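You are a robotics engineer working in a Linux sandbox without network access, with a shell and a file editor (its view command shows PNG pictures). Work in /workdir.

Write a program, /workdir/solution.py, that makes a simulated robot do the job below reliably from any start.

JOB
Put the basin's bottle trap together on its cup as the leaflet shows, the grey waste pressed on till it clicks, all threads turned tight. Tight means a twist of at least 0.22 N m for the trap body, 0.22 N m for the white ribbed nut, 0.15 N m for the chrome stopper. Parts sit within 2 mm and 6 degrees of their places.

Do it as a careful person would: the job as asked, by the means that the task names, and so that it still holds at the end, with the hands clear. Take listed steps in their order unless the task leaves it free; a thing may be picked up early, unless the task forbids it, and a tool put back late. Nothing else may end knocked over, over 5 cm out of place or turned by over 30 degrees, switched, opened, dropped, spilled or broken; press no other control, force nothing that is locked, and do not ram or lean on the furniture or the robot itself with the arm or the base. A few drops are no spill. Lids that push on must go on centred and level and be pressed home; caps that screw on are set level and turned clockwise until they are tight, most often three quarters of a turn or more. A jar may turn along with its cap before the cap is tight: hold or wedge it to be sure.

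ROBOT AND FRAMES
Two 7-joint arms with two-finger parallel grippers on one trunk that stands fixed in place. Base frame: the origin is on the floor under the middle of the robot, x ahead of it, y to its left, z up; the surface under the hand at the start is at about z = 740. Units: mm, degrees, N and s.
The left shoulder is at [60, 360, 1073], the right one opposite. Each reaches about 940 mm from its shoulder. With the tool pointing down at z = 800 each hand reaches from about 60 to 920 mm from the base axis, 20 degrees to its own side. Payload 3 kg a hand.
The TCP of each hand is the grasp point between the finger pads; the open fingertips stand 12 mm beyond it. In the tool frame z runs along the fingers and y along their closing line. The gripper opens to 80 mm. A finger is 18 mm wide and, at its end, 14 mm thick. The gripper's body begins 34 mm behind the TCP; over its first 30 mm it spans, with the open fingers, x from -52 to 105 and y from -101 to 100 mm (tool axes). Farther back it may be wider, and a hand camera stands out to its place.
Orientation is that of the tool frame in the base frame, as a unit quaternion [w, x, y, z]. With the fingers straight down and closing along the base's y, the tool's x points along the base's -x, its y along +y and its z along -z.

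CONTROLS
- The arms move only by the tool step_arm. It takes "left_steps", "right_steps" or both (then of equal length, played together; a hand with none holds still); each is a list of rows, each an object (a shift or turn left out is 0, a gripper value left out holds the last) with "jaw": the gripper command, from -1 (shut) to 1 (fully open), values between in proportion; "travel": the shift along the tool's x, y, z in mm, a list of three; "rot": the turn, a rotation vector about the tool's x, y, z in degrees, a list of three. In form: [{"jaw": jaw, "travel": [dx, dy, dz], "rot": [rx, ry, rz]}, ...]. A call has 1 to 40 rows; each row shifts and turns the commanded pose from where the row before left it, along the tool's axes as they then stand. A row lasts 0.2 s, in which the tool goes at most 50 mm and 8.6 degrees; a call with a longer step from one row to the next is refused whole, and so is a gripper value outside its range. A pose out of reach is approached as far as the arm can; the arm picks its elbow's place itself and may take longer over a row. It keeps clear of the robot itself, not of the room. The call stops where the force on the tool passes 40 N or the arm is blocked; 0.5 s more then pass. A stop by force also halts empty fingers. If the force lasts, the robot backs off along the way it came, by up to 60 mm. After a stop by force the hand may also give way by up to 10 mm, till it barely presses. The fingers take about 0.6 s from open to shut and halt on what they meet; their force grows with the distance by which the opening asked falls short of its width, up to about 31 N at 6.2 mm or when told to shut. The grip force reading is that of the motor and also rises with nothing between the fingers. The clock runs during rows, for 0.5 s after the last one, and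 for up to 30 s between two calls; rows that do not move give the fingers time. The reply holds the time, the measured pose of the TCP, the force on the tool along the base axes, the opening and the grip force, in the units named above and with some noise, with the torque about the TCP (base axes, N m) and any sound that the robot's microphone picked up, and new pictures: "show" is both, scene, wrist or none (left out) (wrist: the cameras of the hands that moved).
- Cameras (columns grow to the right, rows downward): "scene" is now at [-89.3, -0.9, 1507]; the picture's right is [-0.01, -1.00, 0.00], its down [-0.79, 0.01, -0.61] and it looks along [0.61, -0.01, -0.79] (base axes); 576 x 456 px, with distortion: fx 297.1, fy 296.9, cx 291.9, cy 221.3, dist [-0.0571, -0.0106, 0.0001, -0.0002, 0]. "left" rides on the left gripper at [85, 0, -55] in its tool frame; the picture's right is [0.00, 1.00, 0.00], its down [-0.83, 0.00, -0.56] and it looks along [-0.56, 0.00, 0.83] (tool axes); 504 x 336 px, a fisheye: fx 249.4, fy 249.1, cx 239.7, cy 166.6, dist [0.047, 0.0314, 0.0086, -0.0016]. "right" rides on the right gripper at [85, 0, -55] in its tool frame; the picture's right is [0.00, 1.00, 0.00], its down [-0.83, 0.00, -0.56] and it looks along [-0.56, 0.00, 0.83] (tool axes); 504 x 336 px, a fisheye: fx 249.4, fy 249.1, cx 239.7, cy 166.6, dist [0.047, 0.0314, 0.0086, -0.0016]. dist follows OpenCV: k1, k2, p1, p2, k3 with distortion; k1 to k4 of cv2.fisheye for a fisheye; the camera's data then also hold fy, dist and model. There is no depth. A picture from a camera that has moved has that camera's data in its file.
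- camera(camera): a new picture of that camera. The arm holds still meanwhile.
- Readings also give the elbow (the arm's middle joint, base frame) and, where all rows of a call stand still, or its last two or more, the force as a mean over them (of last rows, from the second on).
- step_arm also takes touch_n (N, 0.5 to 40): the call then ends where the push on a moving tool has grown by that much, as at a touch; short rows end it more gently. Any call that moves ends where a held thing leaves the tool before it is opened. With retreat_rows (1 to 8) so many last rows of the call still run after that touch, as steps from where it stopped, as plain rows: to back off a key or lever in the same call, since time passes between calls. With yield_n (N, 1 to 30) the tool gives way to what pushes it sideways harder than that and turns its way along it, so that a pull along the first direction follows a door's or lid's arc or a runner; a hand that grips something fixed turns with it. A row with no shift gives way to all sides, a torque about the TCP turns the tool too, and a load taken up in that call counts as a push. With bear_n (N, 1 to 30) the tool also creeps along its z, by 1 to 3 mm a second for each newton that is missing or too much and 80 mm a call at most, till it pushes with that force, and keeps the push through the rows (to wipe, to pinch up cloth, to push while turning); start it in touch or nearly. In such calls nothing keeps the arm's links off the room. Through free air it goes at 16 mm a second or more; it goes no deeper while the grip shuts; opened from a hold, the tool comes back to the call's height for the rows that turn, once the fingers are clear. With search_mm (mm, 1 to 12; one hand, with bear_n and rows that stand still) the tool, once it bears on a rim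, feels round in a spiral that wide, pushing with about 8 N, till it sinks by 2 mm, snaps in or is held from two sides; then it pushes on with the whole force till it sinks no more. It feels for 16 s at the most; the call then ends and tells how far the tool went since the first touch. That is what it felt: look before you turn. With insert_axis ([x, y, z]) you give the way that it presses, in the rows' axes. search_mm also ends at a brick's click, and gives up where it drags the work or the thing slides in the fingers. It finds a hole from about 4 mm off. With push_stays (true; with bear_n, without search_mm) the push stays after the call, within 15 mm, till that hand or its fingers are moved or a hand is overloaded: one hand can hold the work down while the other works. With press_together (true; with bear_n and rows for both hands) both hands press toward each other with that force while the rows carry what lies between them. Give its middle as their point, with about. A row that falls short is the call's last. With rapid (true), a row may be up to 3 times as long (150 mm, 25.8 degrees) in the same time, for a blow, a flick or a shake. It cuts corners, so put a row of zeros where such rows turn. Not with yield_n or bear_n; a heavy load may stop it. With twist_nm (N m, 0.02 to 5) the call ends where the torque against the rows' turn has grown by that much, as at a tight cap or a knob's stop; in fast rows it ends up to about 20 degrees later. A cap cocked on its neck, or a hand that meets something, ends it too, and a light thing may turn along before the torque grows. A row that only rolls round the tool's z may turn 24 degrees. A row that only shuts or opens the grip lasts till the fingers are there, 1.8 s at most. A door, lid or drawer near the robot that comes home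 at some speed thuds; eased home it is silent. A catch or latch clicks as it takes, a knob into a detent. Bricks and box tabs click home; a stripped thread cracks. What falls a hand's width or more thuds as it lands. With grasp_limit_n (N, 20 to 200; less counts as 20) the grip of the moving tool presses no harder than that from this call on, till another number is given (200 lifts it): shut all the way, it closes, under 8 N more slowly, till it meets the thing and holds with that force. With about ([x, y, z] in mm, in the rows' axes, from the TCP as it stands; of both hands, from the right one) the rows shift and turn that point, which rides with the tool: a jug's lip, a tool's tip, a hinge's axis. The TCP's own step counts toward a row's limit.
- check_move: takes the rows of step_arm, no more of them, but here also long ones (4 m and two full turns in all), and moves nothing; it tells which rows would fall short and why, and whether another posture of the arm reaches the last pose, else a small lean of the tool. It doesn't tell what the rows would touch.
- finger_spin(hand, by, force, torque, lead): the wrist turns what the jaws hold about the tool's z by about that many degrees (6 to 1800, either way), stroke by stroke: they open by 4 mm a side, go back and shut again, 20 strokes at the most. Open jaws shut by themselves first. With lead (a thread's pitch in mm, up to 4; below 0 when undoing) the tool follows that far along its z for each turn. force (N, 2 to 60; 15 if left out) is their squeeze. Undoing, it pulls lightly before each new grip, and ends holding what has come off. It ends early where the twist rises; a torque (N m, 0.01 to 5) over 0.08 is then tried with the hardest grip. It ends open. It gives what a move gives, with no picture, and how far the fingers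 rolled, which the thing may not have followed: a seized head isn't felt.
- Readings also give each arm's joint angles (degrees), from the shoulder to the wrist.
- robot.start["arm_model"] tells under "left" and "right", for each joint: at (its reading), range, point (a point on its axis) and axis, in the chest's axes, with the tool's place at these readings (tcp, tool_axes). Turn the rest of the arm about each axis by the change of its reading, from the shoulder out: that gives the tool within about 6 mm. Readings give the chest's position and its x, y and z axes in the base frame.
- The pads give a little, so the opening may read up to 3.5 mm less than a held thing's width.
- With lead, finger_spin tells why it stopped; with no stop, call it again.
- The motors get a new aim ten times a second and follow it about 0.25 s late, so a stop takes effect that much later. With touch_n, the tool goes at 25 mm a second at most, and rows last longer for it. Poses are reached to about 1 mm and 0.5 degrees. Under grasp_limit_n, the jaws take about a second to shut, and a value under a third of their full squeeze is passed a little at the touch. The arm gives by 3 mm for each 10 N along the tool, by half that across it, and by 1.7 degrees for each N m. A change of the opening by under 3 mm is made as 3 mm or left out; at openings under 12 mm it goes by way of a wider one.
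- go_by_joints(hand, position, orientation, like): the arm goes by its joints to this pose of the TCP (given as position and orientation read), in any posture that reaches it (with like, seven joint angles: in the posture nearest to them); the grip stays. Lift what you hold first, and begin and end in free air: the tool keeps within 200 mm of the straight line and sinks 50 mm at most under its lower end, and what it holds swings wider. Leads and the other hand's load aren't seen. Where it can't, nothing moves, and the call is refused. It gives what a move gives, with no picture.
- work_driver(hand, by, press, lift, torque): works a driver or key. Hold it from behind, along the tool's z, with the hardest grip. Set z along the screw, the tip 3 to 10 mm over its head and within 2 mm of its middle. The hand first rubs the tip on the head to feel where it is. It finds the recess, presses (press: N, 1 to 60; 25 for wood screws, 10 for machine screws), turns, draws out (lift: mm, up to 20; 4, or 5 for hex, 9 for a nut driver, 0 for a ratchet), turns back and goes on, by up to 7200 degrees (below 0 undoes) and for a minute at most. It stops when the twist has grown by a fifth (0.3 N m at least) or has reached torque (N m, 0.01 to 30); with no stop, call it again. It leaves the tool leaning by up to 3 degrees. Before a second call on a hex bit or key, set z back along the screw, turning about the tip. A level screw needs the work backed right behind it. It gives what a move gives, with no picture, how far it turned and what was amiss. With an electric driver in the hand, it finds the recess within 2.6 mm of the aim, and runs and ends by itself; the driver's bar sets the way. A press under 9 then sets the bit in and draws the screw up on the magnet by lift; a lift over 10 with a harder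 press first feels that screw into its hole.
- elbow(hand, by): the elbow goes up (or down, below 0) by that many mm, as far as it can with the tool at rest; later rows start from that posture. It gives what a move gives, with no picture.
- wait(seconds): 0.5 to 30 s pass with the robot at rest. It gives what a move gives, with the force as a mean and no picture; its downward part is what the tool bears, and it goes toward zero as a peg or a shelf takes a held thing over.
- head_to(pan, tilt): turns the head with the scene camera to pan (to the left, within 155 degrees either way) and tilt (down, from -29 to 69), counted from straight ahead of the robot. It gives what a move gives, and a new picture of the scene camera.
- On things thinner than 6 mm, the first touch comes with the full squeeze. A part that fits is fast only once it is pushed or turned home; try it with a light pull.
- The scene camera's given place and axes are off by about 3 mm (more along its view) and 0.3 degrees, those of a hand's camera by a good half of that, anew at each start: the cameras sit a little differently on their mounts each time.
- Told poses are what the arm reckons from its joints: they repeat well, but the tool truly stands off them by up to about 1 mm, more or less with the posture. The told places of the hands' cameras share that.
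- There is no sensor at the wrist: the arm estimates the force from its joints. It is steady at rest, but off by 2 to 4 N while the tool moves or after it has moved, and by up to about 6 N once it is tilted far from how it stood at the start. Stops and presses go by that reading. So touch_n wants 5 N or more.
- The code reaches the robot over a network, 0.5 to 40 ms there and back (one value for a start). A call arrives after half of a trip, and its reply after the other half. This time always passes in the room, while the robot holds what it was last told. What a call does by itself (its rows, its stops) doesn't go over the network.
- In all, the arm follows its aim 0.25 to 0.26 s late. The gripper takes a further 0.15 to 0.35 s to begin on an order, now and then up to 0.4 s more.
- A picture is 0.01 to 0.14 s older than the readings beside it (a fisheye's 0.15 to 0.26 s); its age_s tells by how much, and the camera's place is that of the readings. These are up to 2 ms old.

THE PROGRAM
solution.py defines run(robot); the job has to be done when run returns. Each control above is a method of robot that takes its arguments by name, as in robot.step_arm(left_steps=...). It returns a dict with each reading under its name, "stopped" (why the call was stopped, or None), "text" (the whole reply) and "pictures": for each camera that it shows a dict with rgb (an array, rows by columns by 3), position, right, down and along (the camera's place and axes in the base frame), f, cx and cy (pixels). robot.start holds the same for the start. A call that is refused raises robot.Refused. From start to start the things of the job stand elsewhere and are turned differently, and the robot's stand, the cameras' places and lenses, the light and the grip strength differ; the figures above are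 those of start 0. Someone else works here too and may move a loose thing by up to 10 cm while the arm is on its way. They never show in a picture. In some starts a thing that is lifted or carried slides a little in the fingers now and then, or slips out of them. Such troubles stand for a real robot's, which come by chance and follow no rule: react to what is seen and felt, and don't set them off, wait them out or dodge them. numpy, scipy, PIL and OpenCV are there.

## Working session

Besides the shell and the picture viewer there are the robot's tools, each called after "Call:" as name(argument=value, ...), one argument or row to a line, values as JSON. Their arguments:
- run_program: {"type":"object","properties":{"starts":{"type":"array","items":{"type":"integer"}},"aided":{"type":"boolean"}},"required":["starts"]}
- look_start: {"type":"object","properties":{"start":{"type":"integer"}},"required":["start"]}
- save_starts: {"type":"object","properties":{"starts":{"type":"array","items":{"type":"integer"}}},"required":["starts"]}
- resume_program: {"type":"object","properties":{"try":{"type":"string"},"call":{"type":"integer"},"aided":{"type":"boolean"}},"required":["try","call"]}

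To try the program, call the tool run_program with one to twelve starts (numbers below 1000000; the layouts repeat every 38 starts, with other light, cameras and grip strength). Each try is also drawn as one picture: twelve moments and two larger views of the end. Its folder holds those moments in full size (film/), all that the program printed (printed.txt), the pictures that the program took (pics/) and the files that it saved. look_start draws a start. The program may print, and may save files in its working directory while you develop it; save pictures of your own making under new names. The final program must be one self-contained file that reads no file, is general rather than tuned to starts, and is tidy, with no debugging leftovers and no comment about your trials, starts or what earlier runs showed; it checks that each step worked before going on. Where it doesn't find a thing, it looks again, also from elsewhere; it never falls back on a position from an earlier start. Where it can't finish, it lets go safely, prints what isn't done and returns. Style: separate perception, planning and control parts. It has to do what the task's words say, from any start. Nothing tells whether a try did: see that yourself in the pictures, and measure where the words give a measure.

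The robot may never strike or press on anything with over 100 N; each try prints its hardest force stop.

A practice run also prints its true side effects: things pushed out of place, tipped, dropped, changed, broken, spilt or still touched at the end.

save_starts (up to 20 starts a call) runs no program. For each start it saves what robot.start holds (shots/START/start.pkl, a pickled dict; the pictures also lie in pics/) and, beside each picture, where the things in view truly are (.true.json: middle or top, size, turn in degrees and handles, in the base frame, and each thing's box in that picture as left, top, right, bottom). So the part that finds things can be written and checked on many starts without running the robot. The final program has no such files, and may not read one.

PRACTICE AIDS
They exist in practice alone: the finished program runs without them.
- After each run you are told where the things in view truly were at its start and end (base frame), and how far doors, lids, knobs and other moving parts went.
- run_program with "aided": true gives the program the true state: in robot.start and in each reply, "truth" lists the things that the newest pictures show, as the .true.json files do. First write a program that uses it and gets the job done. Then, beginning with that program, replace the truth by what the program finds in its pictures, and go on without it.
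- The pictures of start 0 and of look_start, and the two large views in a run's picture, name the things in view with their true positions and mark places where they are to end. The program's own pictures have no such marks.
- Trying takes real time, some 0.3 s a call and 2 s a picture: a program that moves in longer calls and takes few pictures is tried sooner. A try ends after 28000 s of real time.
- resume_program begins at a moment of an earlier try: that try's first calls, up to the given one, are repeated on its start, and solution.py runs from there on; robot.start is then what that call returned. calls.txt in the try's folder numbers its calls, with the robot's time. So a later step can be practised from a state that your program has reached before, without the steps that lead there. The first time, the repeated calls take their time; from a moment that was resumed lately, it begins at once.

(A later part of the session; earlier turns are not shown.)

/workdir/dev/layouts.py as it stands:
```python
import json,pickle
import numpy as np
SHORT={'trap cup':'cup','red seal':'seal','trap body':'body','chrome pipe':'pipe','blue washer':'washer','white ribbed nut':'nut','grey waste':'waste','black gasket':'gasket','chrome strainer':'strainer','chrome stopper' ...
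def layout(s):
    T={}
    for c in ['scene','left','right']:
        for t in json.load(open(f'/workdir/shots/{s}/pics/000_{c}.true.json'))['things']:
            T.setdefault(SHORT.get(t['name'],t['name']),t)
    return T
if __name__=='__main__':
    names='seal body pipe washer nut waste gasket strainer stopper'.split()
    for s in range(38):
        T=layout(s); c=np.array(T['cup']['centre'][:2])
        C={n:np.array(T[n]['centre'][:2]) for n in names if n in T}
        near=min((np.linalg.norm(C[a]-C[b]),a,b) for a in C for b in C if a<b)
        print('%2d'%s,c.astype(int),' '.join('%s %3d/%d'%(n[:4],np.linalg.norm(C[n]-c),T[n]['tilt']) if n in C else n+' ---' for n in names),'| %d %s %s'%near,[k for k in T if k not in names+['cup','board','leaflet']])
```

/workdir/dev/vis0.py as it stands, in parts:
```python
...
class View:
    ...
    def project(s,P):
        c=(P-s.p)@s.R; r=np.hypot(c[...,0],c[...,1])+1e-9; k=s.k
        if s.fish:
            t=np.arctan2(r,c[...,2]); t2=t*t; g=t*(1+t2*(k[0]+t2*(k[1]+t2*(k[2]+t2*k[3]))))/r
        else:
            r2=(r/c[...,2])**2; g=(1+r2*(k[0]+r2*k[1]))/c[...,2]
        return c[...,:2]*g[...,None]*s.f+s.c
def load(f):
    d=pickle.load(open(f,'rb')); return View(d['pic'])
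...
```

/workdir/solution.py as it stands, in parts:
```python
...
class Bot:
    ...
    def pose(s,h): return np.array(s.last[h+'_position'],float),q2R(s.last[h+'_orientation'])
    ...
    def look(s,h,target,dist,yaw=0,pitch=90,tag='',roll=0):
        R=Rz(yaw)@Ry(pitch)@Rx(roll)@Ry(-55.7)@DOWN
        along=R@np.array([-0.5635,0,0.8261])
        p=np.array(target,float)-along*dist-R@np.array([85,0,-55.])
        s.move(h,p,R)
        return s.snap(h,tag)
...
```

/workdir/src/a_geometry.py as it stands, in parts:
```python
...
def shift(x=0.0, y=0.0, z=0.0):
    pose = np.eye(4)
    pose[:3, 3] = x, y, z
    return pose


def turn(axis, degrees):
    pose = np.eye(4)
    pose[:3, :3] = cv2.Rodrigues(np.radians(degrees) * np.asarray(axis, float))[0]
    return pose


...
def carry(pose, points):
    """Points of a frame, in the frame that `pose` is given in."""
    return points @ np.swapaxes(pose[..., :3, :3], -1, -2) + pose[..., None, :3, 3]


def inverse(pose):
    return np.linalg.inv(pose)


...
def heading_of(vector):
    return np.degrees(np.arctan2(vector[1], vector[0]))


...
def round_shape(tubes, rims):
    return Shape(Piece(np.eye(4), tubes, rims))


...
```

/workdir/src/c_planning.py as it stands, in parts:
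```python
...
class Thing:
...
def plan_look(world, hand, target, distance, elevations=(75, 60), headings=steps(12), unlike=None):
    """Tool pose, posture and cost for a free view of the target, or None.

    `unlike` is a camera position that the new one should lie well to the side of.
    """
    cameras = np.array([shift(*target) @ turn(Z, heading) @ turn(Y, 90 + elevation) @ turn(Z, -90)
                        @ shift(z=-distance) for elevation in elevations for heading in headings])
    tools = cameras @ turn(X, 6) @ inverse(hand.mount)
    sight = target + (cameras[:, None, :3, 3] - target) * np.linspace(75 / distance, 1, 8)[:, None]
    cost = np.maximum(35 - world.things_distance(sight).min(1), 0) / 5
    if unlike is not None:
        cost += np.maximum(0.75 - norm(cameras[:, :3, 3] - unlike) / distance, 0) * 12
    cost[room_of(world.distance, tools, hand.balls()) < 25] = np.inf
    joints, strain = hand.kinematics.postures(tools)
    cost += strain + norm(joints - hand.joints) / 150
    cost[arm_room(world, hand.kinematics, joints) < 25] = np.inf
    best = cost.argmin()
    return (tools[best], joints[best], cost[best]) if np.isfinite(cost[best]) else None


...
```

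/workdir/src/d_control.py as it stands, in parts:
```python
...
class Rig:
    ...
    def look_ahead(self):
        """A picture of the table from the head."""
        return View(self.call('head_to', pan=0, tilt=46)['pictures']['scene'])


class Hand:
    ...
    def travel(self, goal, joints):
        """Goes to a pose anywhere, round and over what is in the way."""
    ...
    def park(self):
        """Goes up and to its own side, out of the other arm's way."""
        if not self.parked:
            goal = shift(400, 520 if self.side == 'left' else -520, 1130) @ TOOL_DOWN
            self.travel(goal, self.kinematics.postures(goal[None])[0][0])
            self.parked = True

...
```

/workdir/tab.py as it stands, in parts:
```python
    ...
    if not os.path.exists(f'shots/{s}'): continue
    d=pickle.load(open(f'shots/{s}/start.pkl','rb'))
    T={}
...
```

View /workdir/v.png

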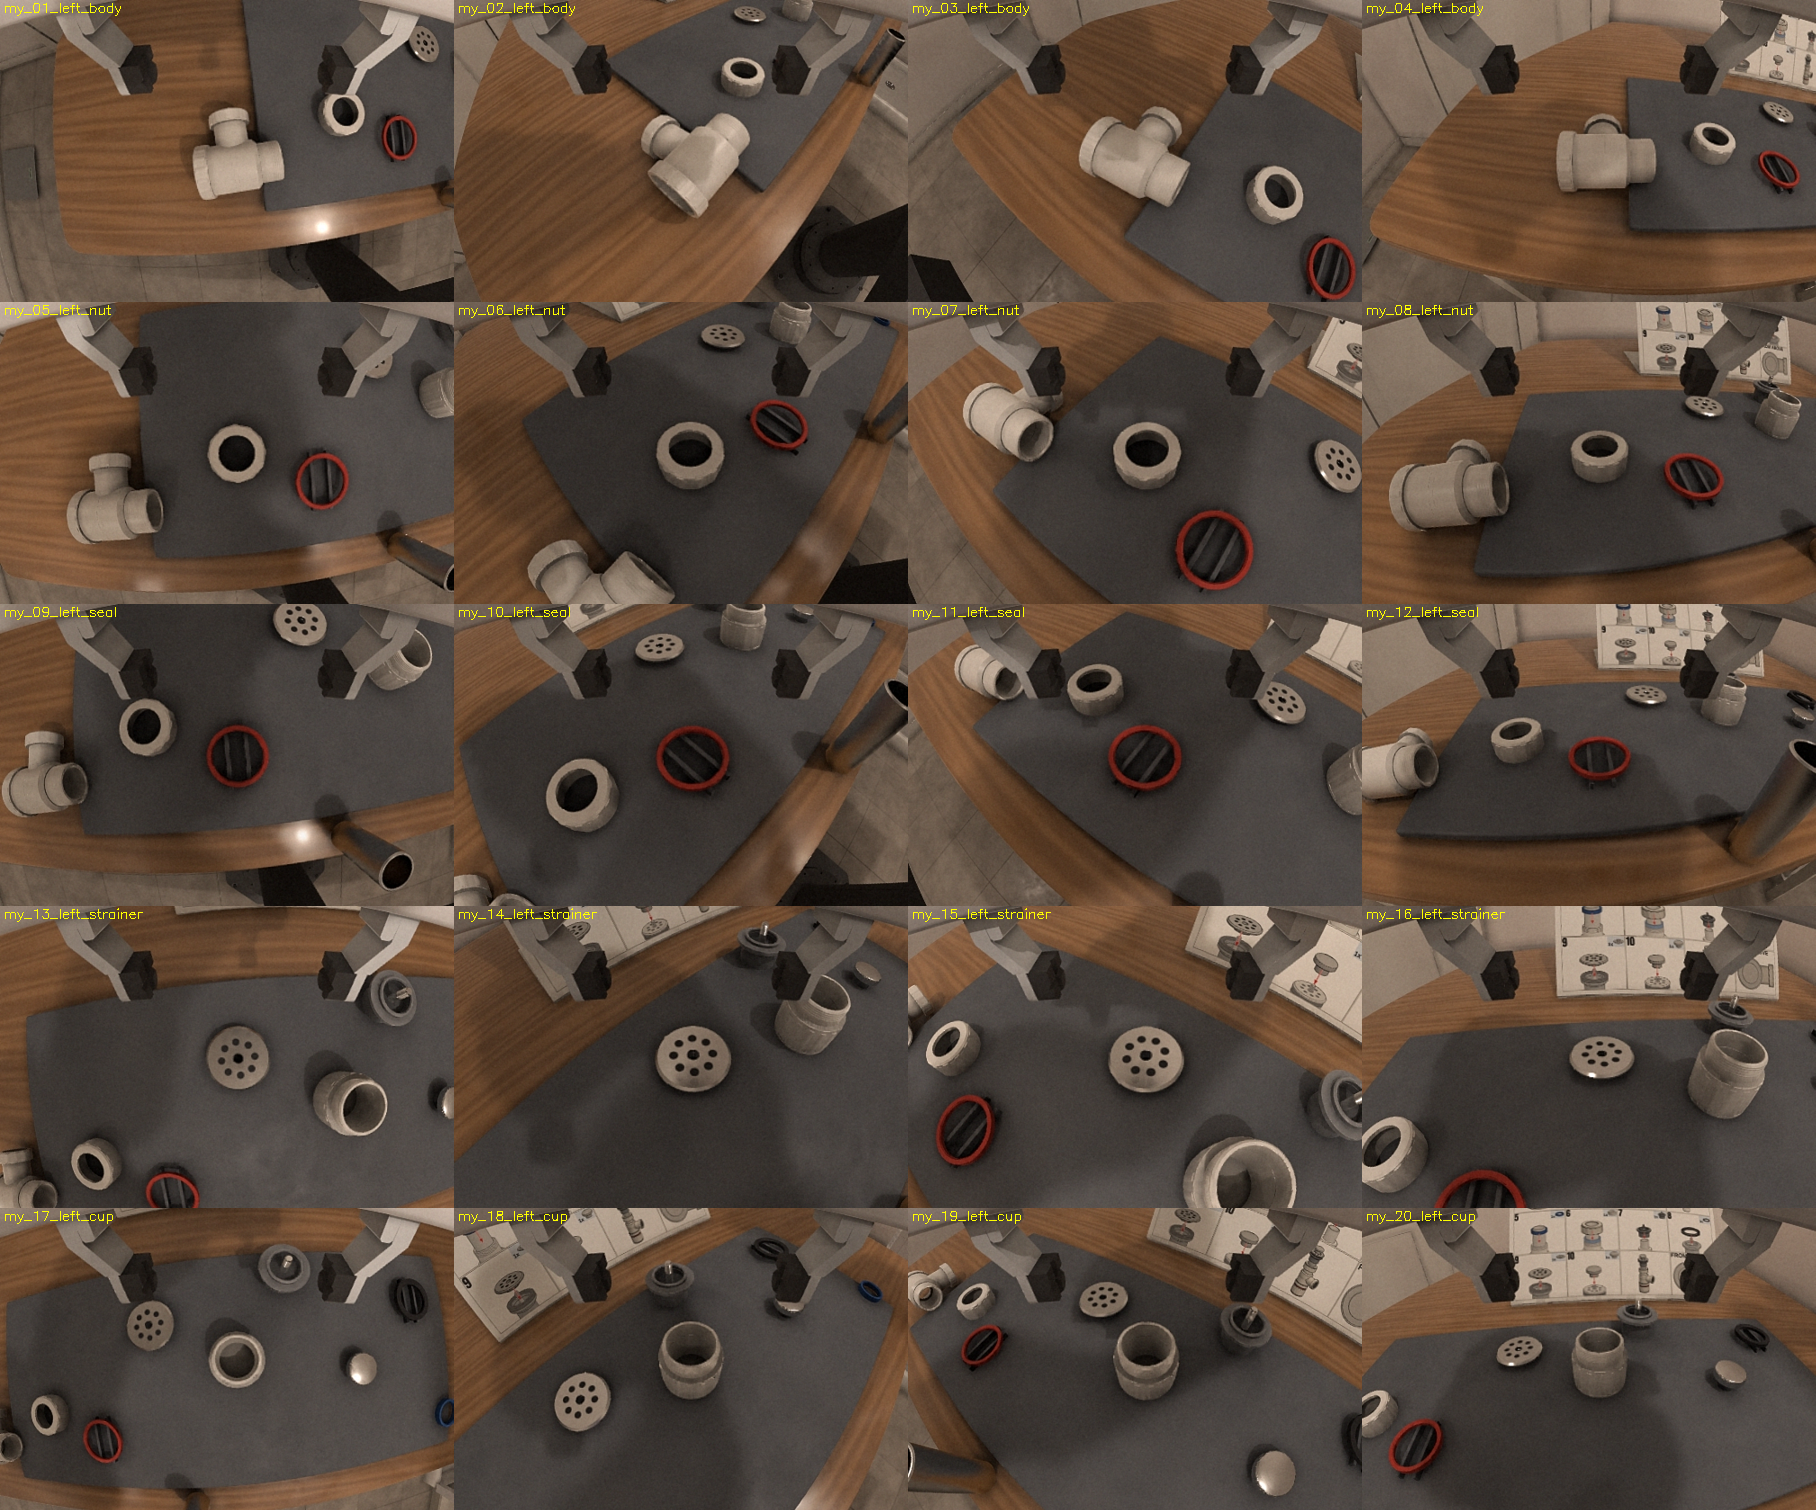

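```bash
cd /workdir; cat > /tmp/ext.py <<'EOF'
import sys; sys.path.insert(0,'dev')
from layouts import *
names='cup seal body pipe washer nut waste gasket strainer stopper'.split()
P=[]
for s in range(38):
    T=layout(s)
    if 'board' not in T: print(s,'no board'); continue
    b=T['board']; a=np.radians(b['yaw']+90); R=np.array([[np.cos(a),-np.sin(a)],[np.sin(a),np.cos(a)]])
    loc={n:(np.array(T[n]['centre'][:2])-b['centre'][:2])@R for n in names+['leaflet'] if n in T}
    print('%2d'%s,np.array(b['centre'][:2]).astype(int),int(b['yaw']+90),' '.join('%s(%d,%d)'%(n[:3],*loc[n]) for n in loc), int(T['leaflet']['yaw']+90) if 'leaflet' in T else '')
    P+= [loc[n] for n in names if n in loc]
P=np.array(P); print(P.min(0),P.max(0))
EOF
python3 /tmp/ext.py; python3 -c "
import pickle
d=pickle.load(open('shots/0/start.pkl','rb')); print(d.keys()); print(d['pictures']['scene'].keys())"; sed -n 1,30p runs/006_start0/printed.txt | cut -c1-200
```

```text
 0 [524  21] 6 cup(12,-24) sea(-68,150) bod(-66,354) pip(-166,44) was(-93,-317) nut(-34,230) was(105,-84) gas(68,-260) str(62,70) sto(-12,-164) lea(322,-89) 5
 1 [650 110] 11 cup(-30,30) sea(-68,150) bod(103,259) pip(-108,-154) was(151,86) nut(-40,352) was(164,-114) gas(67,-259) str(53,130) sto(55,10) 
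 2 [664  99] 8 cup(13,20) sea(-68,150) bod(158,191) pip(-137,-63) was(-112,-184) nut(-95,309) was(104,-177) gas(68,-261) str(114,80) sto(-158,60) 
 3 [562 125] 3 cup(-88,-57) sea(-71,149) bod(122,241) pip(36,157) was(70,-344) nut(-110,33) was(115,-39) gas(70,-260) str(114,76) sto(-75,281) lea(293,-49) 5
 4 [606  79] 7 cup(7,12) sea(-71,149) bod(4,243) pip(157,-131) was(136,-13) nut(-129,335) was(-87,-257) gas(70,-259) str(-146,-31) sto(48,-96) 
 5 [ 630 -181] -8 cup(8,28) sea(-71,149) bod(-150,37) pip(127,70) was(-148,-228) nut(36,281) was(9,-172) gas(72,-259) str(146,245) sto(134,-143) 
 6 [713  24] 1 cup(-71,8) sea(-70,149) bod(153,31) pip(108,120) was(156,-298) nut(-67,314) was(-129,-221) gas(72,-259) str(77,302) sto(-48,-206) lea(324,154) 2
7 no board
 8 [542 183] 16 cup(-77,41) sea(-71,149) bod(-14,322) pip(32,-113) was(-121,-140) nut(-151,154) was(-68,-286) gas(71,-259) str(41,148) sto(-90,265) 
 9 [557  39] 8 cup(19,34) sea(-70,150) bod(92,287) pip(158,-84) was(149,-192) nut(-127,9) was(-84,-287) gas(70,-259) str(-109,342) sto(-2,222) 
10 [593  58] 10 cup(-66,-20) sea(-69,150) bod(-126,347) pip(129,-239) was(-166,-144) nut(80,102) was(64,-124) gas(67,-260) str(-148,206) sto(-153,63) 
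11 [542  95] 6 cup(-43,-9) sea(-71,149) bod(21,286) pip(-14,-110) was(68,-179) nut(-156,7) was(160,-215) gas(72,-258) str(127,237) sto(75,-46) 
12 [550 159] 10 cup(-7,-41) sea(-68,150) bod(69,332) pip(-55,-322) was(-130,-82) nut(65,101) was(-122,-233) gas(68,-260) str(74,-153) sto(-121,34) lea(333,-51) 23
13 [682 -58] -3 cup(16,65) sea(-70,149) bod(109,219) pip(129,90) was(167,-96) nut(-5,297) was(-131,-258) gas(72,-259) str(-124,-43) sto(-155,96) 
14 [594 -73] -3 cup(-83,-49) sea(-70,149) bod(-143,281) pip(46,3) was(-106,-284) nut(-125,39) was(13,-118) gas(71,-259) str(105,-151) sto(129,236) 
15 [537 -41] -5 cup(-57,-72) sea(-68,149) bod(164,177) pip(-128,9) was(-126,-151) nut(-153,186) was(-107,-325) gas(68,-261) str(156,-30) sto(-6,129) 
16 [688  76] 10 cup(-33,-69) sea(-70,149) bod(154,61) pip(169,-97) was(-112,23) nut(49,223) was(-157,-96) gas(69,-260) str(-8,366) sto(108,-350) 
17 [ 611 -107] 3 cup(-76,5) sea(-69,150) bod(43,236) pip(-9,-139) was(149,-72) nut(-1,335) was(60,-184) gas(68,-259) str(12,127) sto(-160,-122) 
18 [607  27] 0 cup(23,76) sea(-70,150) bod(-80,321) pip(124,-192) was(79,-95) nut(-120,22) was(-83,-230) gas(70,-260) str(20,164) sto(122,247) 
19 [ 541 -156] -11 cup(-39,25) sea(-70,150) bod(144,-24) pip(-62,-270) was(-90,-332) nut(-159,176) was(-12,-143) gas(69,-259) str(36,217) sto(-115,-35) lea(378,-32) -29
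20 [618 141] 15 cup(-73,55) sea(-69,150) bod(98,209) pip(-12,-106) was(54,-197) nut(-147,247) was(-88,-301) gas(69,-259) str(69,88) sto(150,14) 
21 [ 602 -176] -13 cup(-65,-45) sea(-70,149) bod(102,306) pip(157,14) was(-168,78) nut(-100,340) was(167,-258) gas(71,-259) str(67,81) sto(30,-165) 
22 [569 -14] 5 cup(-87,46) sea(-70,150) bod(141,209) pip(-163,0) was(149,-214) nut(33,188) was(208,-110) gas(69,-260) str(-94,349) sto(50,-159) 
23 [ 569 -121] -13 cup(-17,-32) sea(-71,149) bod(-115,7) pip(107,84) was(-141,-171) nut(-125,239) was(214,-111) gas(72,-259) str(25,128) sto(-108,-80) 
24 [ 672 -206] -11 cup(-61,-10) sea(-69,149) bod(47,335) pip(-159,-13) was(149,48) nut(-147,214) was(160,-127) gas(68,-260) str(-138,71) sto(47,69) 
25 [518  -4] -5 cup(9,-11) sea(-70,149) bod(36,297) pip(49,-100) was(-144,-44) nut(-131,322) was(120,-103) gas(69,-259) str(39,143) sto(154,-1) lea(349,104) -15
26 [561  66] 3 cup(-104,-60) sea(-69,149) bod(172,105) pip(37,154) was(145,-115) nut(-132,324) was(-96,-400) gas(70,-260) str(-138,234) sto(152,229) lea(384,56) 1
27 [695  99] 12 cup(0,88) sea(-70,149) bod(118,274) pip(62,99) was(-3,-167) nut(149,121) was(-163,-109) gas(70,-259) str(-124,47) sto(-132,-251) 
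28 [696  66] 8 cup(3,60) sea(-70,149) bod(159,211) pip(-163,-6) was(-124,-224) nut(-100,290) was(-10,-113) gas(70,-260) str(-9,335) sto(159,50) 
29 [582 -18] 3 cup(-31,-63) sea(-69,150) bod(88,273) pip(35,-62) was(-152,24) nut(-128,288) was(-65,-225) gas(68,-259) str(58,68) sto(140,194) 
30 [656  19] 6 cup(-64,-75) sea(-70,149) bod(52,231) pip(113,-197) was(-108,-175) nut(-109,294) was(-69,-298) gas(71,-259) str(55,86) sto(-118,66) lea(339,77) 26
31 [631  -3] 3 cup(-11,31) sea(-70,149) bod(33,326) pip(134,-115) was(-155,26) nut(126,93) was(-62,-299) gas(70,-260) str(-16,-149) sto(13,126) 
32 [556  -1] 5 cup(-66,-62) sea(-70,149) bod(28,211) pip(-81,-400) was(143,-260) nut(-104,345) was(-160,-233) gas(70,-260) str(101,32) sto(-78,-178) lea(371,91) 15
33 [581 -90] 2 cup(-7,54) sea(-70,149) bod(82,256) pip(84,-165) was(-43,-107) nut(-54,292) was(-58,-212) gas(71,-259) str(134,152) sto(-160,-126) 
34 [543  11] 0 cup(-108,59) sea(-70,149) bod(-70,360) pip(53,-164) was(155,-293) nut(162,123) was(-124,-12) gas(71,-260) str(54,205) sto(27,-109) lea(368,127) -7
35 [ 653 -117] -11 cup(-65,78) sea(-69,150) bod(94,-39) pip(199,-181) was(149,-130) nut(-92,348) was(-130,-229) gas(70,-259) str(-111,263) sto(-72,-154) 
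36 [658 180] 13 cup(-99,-2) sea(-68,151) bod(50,310) pip(53,-33) was(-1,-196) nut(113,220) was(-160,-131) gas(67,-259) str(89,58) sto(130,-224) 
37 [ 627 -218] -5 cup(-81,-16) sea(-69,150) bod(23,258) pip(0,-225) was(56,97) nut(-158,140) was(-160,-252) gas(67,-260) str(149,219) sto(16,-120) 
[-168.87681972 -400.51976486] [214.60140745 366.04865212]
dict_keys(['stopped', 'text', 'time', 'left_position', 'left_orientation', 'left_ft_force', 'left_ft_torque', 'left_finger_gap', 'left_grip_force', 'left_joint angles', 'left_elbow', 'right_position', 'right_orientation', 'right_ft_force', 'right_ft_torque', 'right_finger_gap', 'right_grip_force', 'right_joint angles', 'right_elbow', 'chest position', 'chest axes', 'head pan, tilt', 'pictures', 'arm_model'])
dict_keys(['position', 'right', 'down', 'along', 'f', 'cx', 'cy', 'fy', 'dist', 'model', 'age_s', 'rgb'])
  left t 6.1 [457.5, 367.2, 910.6] [-0.287, 0.001, 0.958, -0.001] F [-1.6, -1.1, 0.6] T [0.02, -0.26, 0.03] gap 80.1 0.1 stop None
  left t 9.7 [403.8, 380.8, 883.8] [-0.036, 0.341, 0.939, 0.014] F [-0.1, -1.0, 0.9] T [0.1, -0.02, -0.08] gap 80.1 0.1 stop None
  left t 13.9 [403.8, 352.8, 884.3] [-0.035, -0.341, 0.939, -0.014] F [0.4, -1.1, 1.5] T [0.12, 0.08, 0.05] gap 80.1 0.1 stop None
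  left t 19.6 [355.0, 364.8, 886.8] [0.094, -0.088, 0.992, -0.001] F [0.1, -1.1, 1.5] T [0.16, -0.06, -0.03] gap 80.1 0.1 stop None
  left t 23.0 [503.3, 246.5, 879.7] [-0.288, 0.0, 0.958, -0.001] F [-1.2, -0.5, 0.4] T [0.03, -0.18, -0.07] gap 80.1 0.0 stop None
  left t 26.6 [458.8, 253.0, 856.2] [-0.036, 0.343, 0.939, 0.011] F [0.7, -1.4, 1.4] T [0.09, 0.1, 0.02] gap 80.1 0.1 stop None
  left t 31.1 [458.4, 241.4, 857.0] [-0.035, -0.342, 0.939, -0.011] F [-0.3, -0.4, 1.3] T [-0.02, 0.01, -0.07] gap 80.1 0.1 stop None
  left t 34.5 [400.6, 247.4, 867.2] [0.138, -0.001, 0.99, -0.002] F [0.7, -1.5, 1.3] T [0.12, 0.19, 0.14] gap 80.1 0.1 stop None
  left t 38.2 [476.8, 163.0, 870.1] [-0.287, 0.002, 0.958, 0.0] F [-1.5, -1.0, 0.1] T [0.04, -0.1, -0.01] gap 80.1 0.1 stop None
  left t 41.8 [436.1, 166.7, 848.9] [-0.038, 0.34, 0.939, 0.015] F [1.0, -1.7, 1.2] T [0.16, 0.09, 0.05] gap 80.1 0.0 stop None
  left t 46.0 [435.6, 158.8, 847.9] [-0.036, -0.339, 0.94, -0.011] F [-0.1, -0.9, 0.8] T [0.06, 0.01, 0.03] gap 80.1 0.2 stop None
  left t 49.6 [380.8, 162.5, 860.4] [0.138, -0.002, 0.99, 0.001] F [0.3, -1.9, 2.2] T [0.12, 0.2, 0.07] gap 80.1 0.1 stop None
  left t 53.4 [616.1, 97.7, 869.4] [-0.287, -0.001, 0.958, 0.001] F [-0.8, -1.3, -0.2] T [0.04, -0.07, -0.05] gap 80.1 0.1 stop None
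  left t 57.0 [574.3, 102.9, 847.3] [-0.036, 0.341, 0.939, 0.012] F [0.2, -1.4, 0.9] T [0.13, 0.06, -0.06] gap 80.1 0.0 stop None
  left t 61.3 [573.5, 93.5, 847.4] [-0.035, -0.339, 0.94, -0.013] F [-0.6, -0.8, 1.5] T [0.11, 0.01, 0.03] gap 80.1 0.1 stop None
  left t 64.7 [517.8, 98.6, 858.4] [0.137, -0.004, 0.991, 0.002] F [-0.2, -0.8, 1.7] T [0.07, 0.19, 0.01] gap 80.1 0.0 stop None
  left t 68.5 [576.0, -2.3, 909.7] [-0.288, 0.001, 0.958, -0.001] F [-0.5, -1.3, 0.1] T [0.11, -0.12, -0.13] gap 80.1 0.0 stop None
  left t 72.1 [525.7, 9.3, 884.7] [-0.038, 0.344, 0.938, 0.012] F [-0.5, -1.6, 1.4] T [0.13, -0.02, 0.03] gap 80.1 0.0 stop None
  left t 76.6 [525.4, -12.5, 884.0] [-0.033, -0.342, 0.939, -0.013] F [-0.4, -1.0, 1.0] T [0.08, 0.03, 0.04] gap 80.1 0.1 stop None
  left t 80.2 [462.8, -2.2, 891.7] [0.138, -0.001, 0.99, 0.001] F [0.0, -0.9, 1.4] T [0.16, 0.12, 0.0] gap 80.1 0.1 stop None
  right t 89.4 [389.9, 48.2, 939.3] [-0.286, 0.001, 0.958, 0.0] F [0.9, 0.7, -2.6] T [-0.24, 0.27, -0.09] gap 80.1 0.1 stop None
  right t 93.3 [333.1, 65.2, 911.6] [-0.035, 0.34, 0.94, 0.015] F [0.8, 1.9, 0.0] T [-0.27, 0.11, -0.07] gap 80.1 0.0 stop None
  right t 97.5 [332.7, 30.0, 912.0] [-0.038, -0.341, 0.939, -0.016] F [0.2, 0.8, -1.5] T [-0.11, 0.01, 0.0] gap 80.1 0.1 stop None
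  right t 101.0 [262.3, 48.4, 914.3] [0.138, 0.001, 0.99, 0.005] F [-0.6, 0.1, -1.1] T [0.0, -0.15, 0.0] gap 80.1 0.0 stop None
  right t 105.2 [501.6, -305.7, 867.6] [-0.286, 0.001, 0.958, -0.002] F [1.1, 1.1, -0.8] T [-0.17, 0.09, -0.07] gap 80.1 0.1 stop None
  right t 109.0 [458.7, -300.0, 844.6] [-0.037, 0.342, 0.939, 0.013] F [-0.2, 1.3, -1.4] T [-0.22, -0.1, -0.02] gap 80.1 0.0 stop None
  right t 113.5 [459.7, -309.2, 844.4] [-0.033, -0.343, 0.939, -0.013] F [0.5, 1.4, -1.6] T [-0.23, 0.1, 0.04] gap 80.1 0.0 stop None
  right t 117.2 [403.9, -304.4, 856.3] [0.133, -0.001, 0.991, -0.002] F [-0.8, 1.6, -0.7] T [-0.19, -0.18, -0.1] gap 80.1 0.1 stop None
  right t 121.9 [657.3, -232.6, 872.2] [-0.285, 0.0, 0.959, 0.001] F [3.4, 1.9, -1.8] T [-0.38, 0.49, -0.05] gap 80.1 0.1 stop None
  right t 126.3 [614.1, -227.2, 850.4] [-0.038, 0.343, 0.938, 0.014] F [-0.2, 0.5, -1.7] T [-0.04, -0.05, -0.15] gap 80.1 0.0 stop None
```

```bash
cd /workdir; df -h . | tail -1; du -sh runs; python3 - <<'EOF'
import re
s=open('src/c_planning.py').read()
s=s.replace("turn(Y, 90 + elevation) @ turn(Z, -90)","turn(Y, 90 + elevation) @ turn(Z, 90)")
open('src/c_planning.py','w').write(s)
EOF
cat > dev/survey.py <<'EOF'

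import pickle
SHORT={'trap cup':'cup','red seal':'seal','trap body':'body','chrome pipe':'pipe','blue washer':'washer','white ribbed nut':'nut','grey waste':'waste','black gasket':'gasket','chrome strainer':'strainer','chrome stopper':'stopper','trap parts board':'board','trap leaflet':'leaflet'}
def run(robot):
    rig=Rig(robot); W=rig.world; T={}; data=[]
    def up():
        for t in rig.readings.get('truth') or []: T[SHORT.get(t['name'],t['name'])]=t
    def keep(tag,view,hand=None):
        up()
        pic=dict(view.picture); pic['rgb']=cv2.imencode('.png',pic['rgb'])[1]
        data.append(dict(tag=tag,pic=pic,side=hand and hand.side,tool=hand and hand.pose,gap=hand and hand.gap,truth=dict(T),
                         seen=[SHORT.get(t['name'],t['name']) for t in rig.readings.get('truth') or []]))
    up()
    for h in rig.hands:
        data.append(dict(tag='start',pic={**robot.start['pictures'][h.side],'rgb':cv2.imencode('.png',robot.start['pictures'][h.side]['rgb'])[1]},side=h.side,tool=h.pose,gap=h.gap,truth=dict(T),seen=[]))
    for h in rig.hands: h.park()
    keep('scene',rig.look_ahead())
    b=T['board']; W.board=shift(*b['centre'][:2],BOARD_Z)@turn(Z,b['yaw']+90)
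    l=T['leaflet']; W.leaflet=shift(*l['centre'][:2],TABLE_Z)@turn(Z,l['yaw']+90)@shift(-LEAFLET_DEPTH/2)
    def world():
        for n in SHAPES:
            if n in T:
                t=T[n]; r=np.hypot(*t['size'][:2])/2*0.75 if t['tilt']<10 else max(t['size'])/2+8
                W.things[n]=Thing(round_shape([(0,r,0,t['foot_top_z'][1]-740)],[]),shift(*t['centre'][:2],740))
    world()
    for h,sg in zip(rig.hands,(1,-1)):
        for y in (330,210,90,-30):
            tgt=carry(W.board,np.array([[15,sg*y,0.]]))[0]
            p=plan_look(W,h,tgt,300,elevations=(72,),headings=[heading_of(W.board[:3,0])-sg*90])
            if p is None: print('no overview',h.side,y); continue
            try: h.travel(*p[:2])
            except Trouble as e: print(e); continue
            keep('over',h.look(),h)
        h.park()
    world()
    left=[n for n in SHAPES if n in T]
    for h,sg in zip(rig.hands,(1,-1)):
        for n in sorted([n for n in left if sg*T[n]['centre'][1]>=0],key=lambda n:-sg*T[n]['centre'][1]):
            prev=None
            for k in range(2):
                p=plan_look(W,h,np.array(T[n]['centre'],float),200 if n in('body','pipe') else 175,elevations=(75,60,48),unlike=prev)
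                if p is None: print('no look',n); break
                try: h.travel(*p[:2])
                except Trouble as e: print(n,e); continue
                prev=(h.pose@h.mount)[:3,3]
                keep(n,h.look(),h); world()
        h.park()
    pickle.dump(data,open('survey.pkl','wb'))
    print('pictures',len(data),'time',rig.readings['time'])
EOF
cat src/[a-d]_*.py dev/survey.py > solution.py
cat > /tmp/t.py <<'EOF'
exec(open('solution.py').read())
import pickle
class R: 
    start=pickle.load(open('shots/0/start.pkl','rb'))
rig=Rig(R)
h=rig.hands[0]
p=plan_look(rig.world,h,np.array([600,200,750.]),200,elevations=(56,),headings=[0])
print(p[0].round(2),p[1].round(),p[2])
cam=p[0]@h.mount
print(carry(inverse(cam),np.array([[600,200,750.],p[0][:3,3]])))
EOF
python3 /tmp/t.py
```

```text
/dev/vda        252G  2.0G   80G   3% /
555M	runs
[[-9.9000e-01  0.0000e+00 -1.1000e-01  5.6667e+02]
 [ 0.0000e+00  1.0000e+00 -0.0000e+00  2.0000e+02]
 [ 1.1000e-01 -0.0000e+00 -9.9000e-01  8.5188e+02]
 [ 0.0000e+00  0.0000e+00  0.0000e+00  1.0000e+00]] [ 17.  20.   0. 127.   3.  39.  15.] 0.2442988433275516
[[  0.          20.90569265 198.90437907]
 [  0.          39.30585765  93.30085506]]
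```

```bash
cd /workdir; sed -i 's/tools = cameras @ turn(X, 6) @/tools = cameras @ turn(X, -6) @/' src/c_planning.py; cat src/[a-d]_*.py dev/survey.py > solution.py; python3 /tmp/t.py
```

```text
[[-9.9000e-01 -0.0000e+00  1.0000e-01  5.7824e+02]
 [-0.0000e+00  1.0000e+00  0.0000e+00  2.0000e+02]
 [-1.0000e-01  0.0000e+00 -9.9000e-01  8.6960e+02]
 [ 0.0000e+00  0.0000e+00  0.0000e+00  1.0000e+00]] [ 17.  16.  -0. 133.  -4.  26.  21.] 0.3177357825271492
[[  0.         -20.90569265 198.90437907]
 [  0.          39.30585765  93.30085506]]
```

Call:
run_program(
  starts=[0,22],
  aided=true,
)

```text
start 0: the program ran to its end; ended at 96 s after 62 calls; force stops 1, the hardest at 301 N; side effects: none; picture: runs/032_start0/film.png
truly, at the start (base frame, mm): trap cup middle [539.0, -2.0, 776.0], turned -110.0 degrees; red seal middle [440.0, 163.0, 760.0], turned -84.0 degrees; chrome pipe middle [354.0, 48.0, 786.0], turned 3.0 degrees; blue washer middle [464.0, -305.0, 754.0], turned 38.0 degrees; black gasket middle [619.0, -231.0, 761.0], turned -84.0 degrees; chrome strainer middle [579.0, 98.0, 756.0], turned 99.0 degrees; trap body middle [421.0, 367.0, 767.0], turned 9.0 degrees; white ribbed nut middle [466.0, 247.0, 761.0], turned -176.0 degrees; grey waste middle [638.0, -52.0, 775.0], turned -110.0 degrees; chrome stopper middle [529.0, -144.0, 762.0], turned 76.0 degrees; trap leaflet middle [854.0, -34.0, 873.0], turned -85.0 degrees; trap parts board middle [524.0, 21.0, 749.0], turned -84.0 degrees
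truly, at the end (base frame, mm): trap cup middle [539.0, -2.0, 776.0], turned -110.0 degrees; red seal middle [440.0, 163.0, 760.0], turned -84.0 degrees; chrome pipe middle [354.0, 48.0, 786.0], turned 3.0 degrees; blue washer middle [464.0, -305.0, 754.0], turned 38.0 degrees; black gasket middle [619.0, -231.0, 761.0], turned -84.0 degrees; chrome strainer middle [579.0, 98.0, 756.0], turned 99.0 degrees; trap body middle [421.0, 367.0, 767.0], turned 9.0 degrees; white ribbed nut middle [466.0, 247.0, 761.0], turned -176.0 degrees; grey waste middle [638.0, -52.0, 775.0], turned -110.0 degrees; chrome stopper middle [529.0, -144.0, 762.0], turned 76.0 degrees
the right hand was stopped: stopped (right hand): the force on the tool passed its limit at 301 N (the readings are from after the stop); the commanded pose is now the measured one
pictures 30 time 96.1

start 22: the program crashed; ended at 5 s after 3 calls; force stops 0; side effects: none; picture: runs/032_start22/film.png
truly, at the start (base frame, mm): trap cup middle [478.0, 25.0, 776.0], turned 106.0 degrees; red seal middle [486.0, 130.0, 760.0], turned -85.0 degrees; chrome pipe middle [406.0, -29.0, 786.0], turned 29.0 degrees; blue washer middle [737.0, -215.0, 751.0], turned -140.0 degrees; black gasket middle [661.0, -267.0, 761.0], turned -85.0 degrees; chrome strainer middle [444.0, 326.0, 747.0], turned 81.0 degrees; trap body middle [692.0, 207.0, 770.0], turned 162.0 degrees; white ribbed nut middle [586.0, 177.0, 761.0], turned 174.0 degrees; grey waste middle [786.0, -106.0, 761.0], turned 36.0 degrees; chrome stopper middle [633.0, -169.0, 762.0], turned 6.0 degrees; trap parts board middle [569.0, -14.0, 749.0], turned -85.0 degrees
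truly, at the end (base frame, mm): trap cup middle [478.0, 25.0, 776.0], turned 106.0 degrees; red seal middle [486.0, 130.0, 760.0], turned -85.0 degrees; chrome pipe middle [406.0, -29.0, 786.0], turned 29.0 degrees; blue washer middle [737.0, -215.0, 751.0], turned -140.0 degrees; black gasket middle [661.0, -267.0, 761.0], turned -85.0 degrees; chrome strainer middle [444.0, 326.0, 747.0], turned 81.0 degrees; trap body middle [692.0, 207.0, 770.0], turned 162.0 degrees; white ribbed nut middle [586.0, 177.0, 761.0], turned 174.0 degrees; grey waste middle [786.0, -106.0, 761.0], turned 36.0 degrees; chrome stopper middle [633.0, -169.0, 762.0], turned 6.0 degrees
Traceback (most recent call last):
  File "solution.py", line 557, in run
    l=T['leaflet']; W.leaflet=shift(*l['centre'][:2],TABLE_Z)@turn(Z,l['yaw']+90)@shift(-LEAFLET_DEPTH/2)
      ~^^^^^^^^^^^
KeyError: 'leaflet'
```

```bash
cd /workdir; cut -c1-330 runs/032_start0/calls.txt | sed -n 1,30p
```

```text
1 1.8 s go_by_joints
2 4.5 s go_by_joints
3 5.6 s head_to
4 7.5 s go_by_joints
5 8.2 s step_arm
6 10.1 s go_by_joints
7 11.6 s step_arm
8 12.9 s go_by_joints
9 13.7 s step_arm
10 15.0 s go_by_joints
11 15.8 s step_arm
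12 19.0 s go_by_joints
13 20.3 s go_by_joints
14 22.9 s go_by_joints
15 24.4 s step_arm
16 25.8 s go_by_joints
17 26.5 s step_arm
18 27.9 s go_by_joints
19 28.6 s step_arm
20 31.3 s go_by_joints
21 33.7 s go_by_joints
22 34.4 s step_arm
23 38.8 s go_by_joints
24 39.5 s step_arm
25 40.9 s go_by_joints
26 41.6 s step_arm
27 43.7 s go_by_joints
28 44.4 s step_arm
29 45.5 s go_by_joints
30 46.2 s step_arm
```

View /workdir/runs/032_start0/film.png

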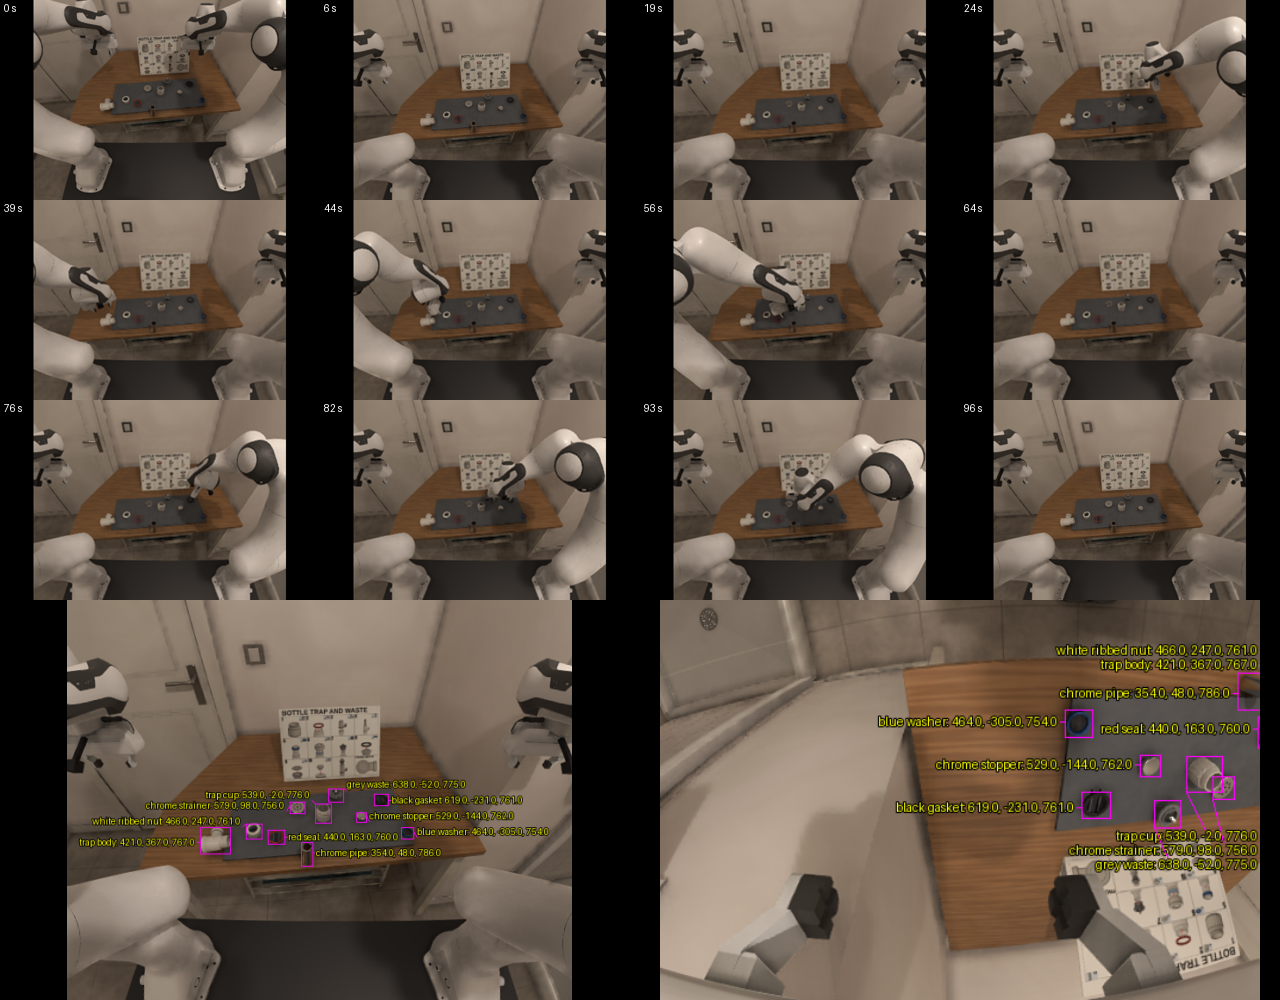

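```bash
cd /workdir; python3 - <<'EOF'
import cv2,numpy as np
ims=[]
for s in range(20):
    im=cv2.imread(f'shots/{s}/pics/000_scene.png')[:330]
    im=(255*(im/255.)**0.7).astype(np.uint8)
    im=cv2.resize(im,None,fx=0.8,fy=0.8,interpolation=cv2.INTER_AREA); cv2.putText(im,str(s),(3,15),0,0.6,(0,255,255),2); ims.append(im)
cv2.imwrite('v.png',np.vstack([np.hstack(ims[i:i+4]) for i in range(0,20,4)]))
EOF
```

```text
(no output)
```

View /workdir/v.png

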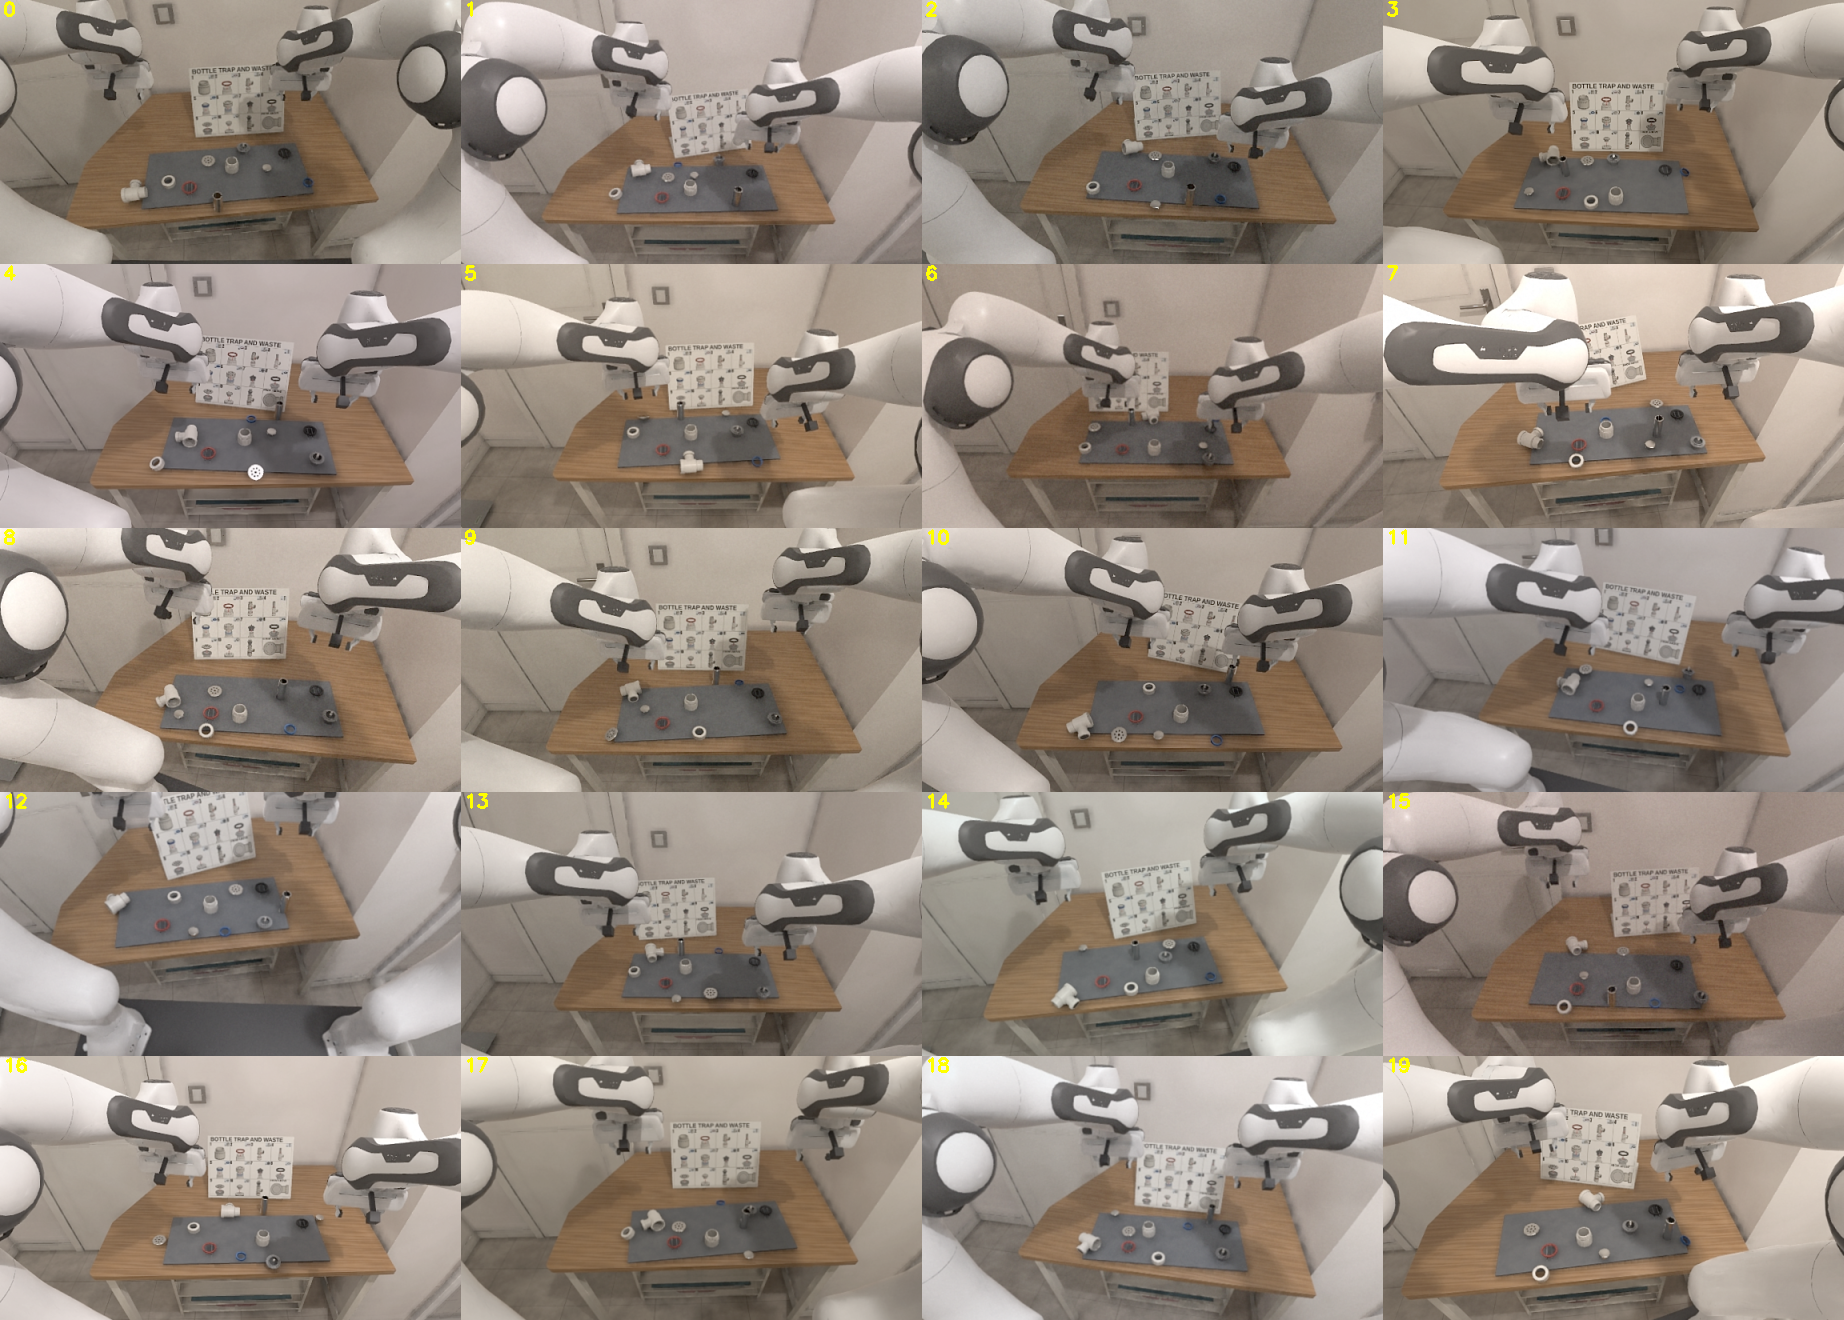

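```bash
cd /workdir; cat > /tmp/t.py <<'EOF'
import sys; sys.path.insert(0,'dev')
from vis0 import *
from layouts import *
ims=[]
for s in [0,5,8,12,16,19,21,24,27,36,37,6]:
    d=pickle.load(open(f'shots/{s}/start.pkl','rb')); v=View(d['pictures']['scene'])
    b=layout(s)['board']; a=np.radians(b['yaw']+90); R=np.array([[np.cos(a),-np.sin(a)],[np.sin(a),np.cos(a)]])
    gx,gy=np.meshgrid(np.arange(700,-500,-4.),np.arange(800,-1000,-4.),indexing='ij')
    P=np.dstack([np.dstack([gx,gy])@R.T+b['centre'][:2],np.full(gx.shape,740.)])
    uv=v.project(P).astype(np.float32); im=cv2.remap(v.rgb,uv[...,0],uv[...,1],1)[:,:,::-1].copy()
    im=(255*(im/255.)**0.7).astype(np.uint8)
    for y in range(-1000,801,200): cv2.line(im,(int((800-y)/4),0),(int((800-y)/4),8),(0,0,255),1)
    for x in range(-400,701,200): cv2.line(im,(0,int((700-x)/4)),(8,int((700-x)/4)),(0,0,255),1)
    cv2.line(im,(int(1350/4),0),(int(1350/4),300),(0,255,0),1)
    for sy in (360,-360):
        q=(np.array([60,sy])-b['centre'][:2])@R; cv2.circle(im,(int((800-q[1])/4),int((700-q[0])/4)),4,(255,0,0),-1)
        q=(np.array([400,sy*520/360])-b['centre'][:2])@R; cv2.circle(im,(int((800-q[1])/4),int((700-q[0])/4)),4,(255,0,255),-1)
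    cv2.putText(im,str(s),(13,25),0,0.6,(0,255,255),2); ims.append(im)
cv2.imwrite('v.png',np.vstack([np.hstack(ims[i:i+4]) for i in range(0,12,4)]))
EOF
python3 /tmp/t.py; ls runs/032_start0 runs/032_start0/film; cat runs/032_start0/printed.txt
```

```text
runs/032_start0:
calls.txt
film
film.png
pics
printed.txt
solution.py
survey.pkl

runs/032_start0/film:
00_0s.png
01_6s.png
02_19s.png
03_24s.png
04_39s.png
05_44s.png
06_56s.png
07_64s.png
08_76s.png
09_82s.png
10_93s.png
11_96s.png
the right hand was stopped: stopped (right hand): the force on the tool passed its limit at 301 N (the readings are from after the stop); the commanded pose is now the measured one
pictures 30 time 96.1
```

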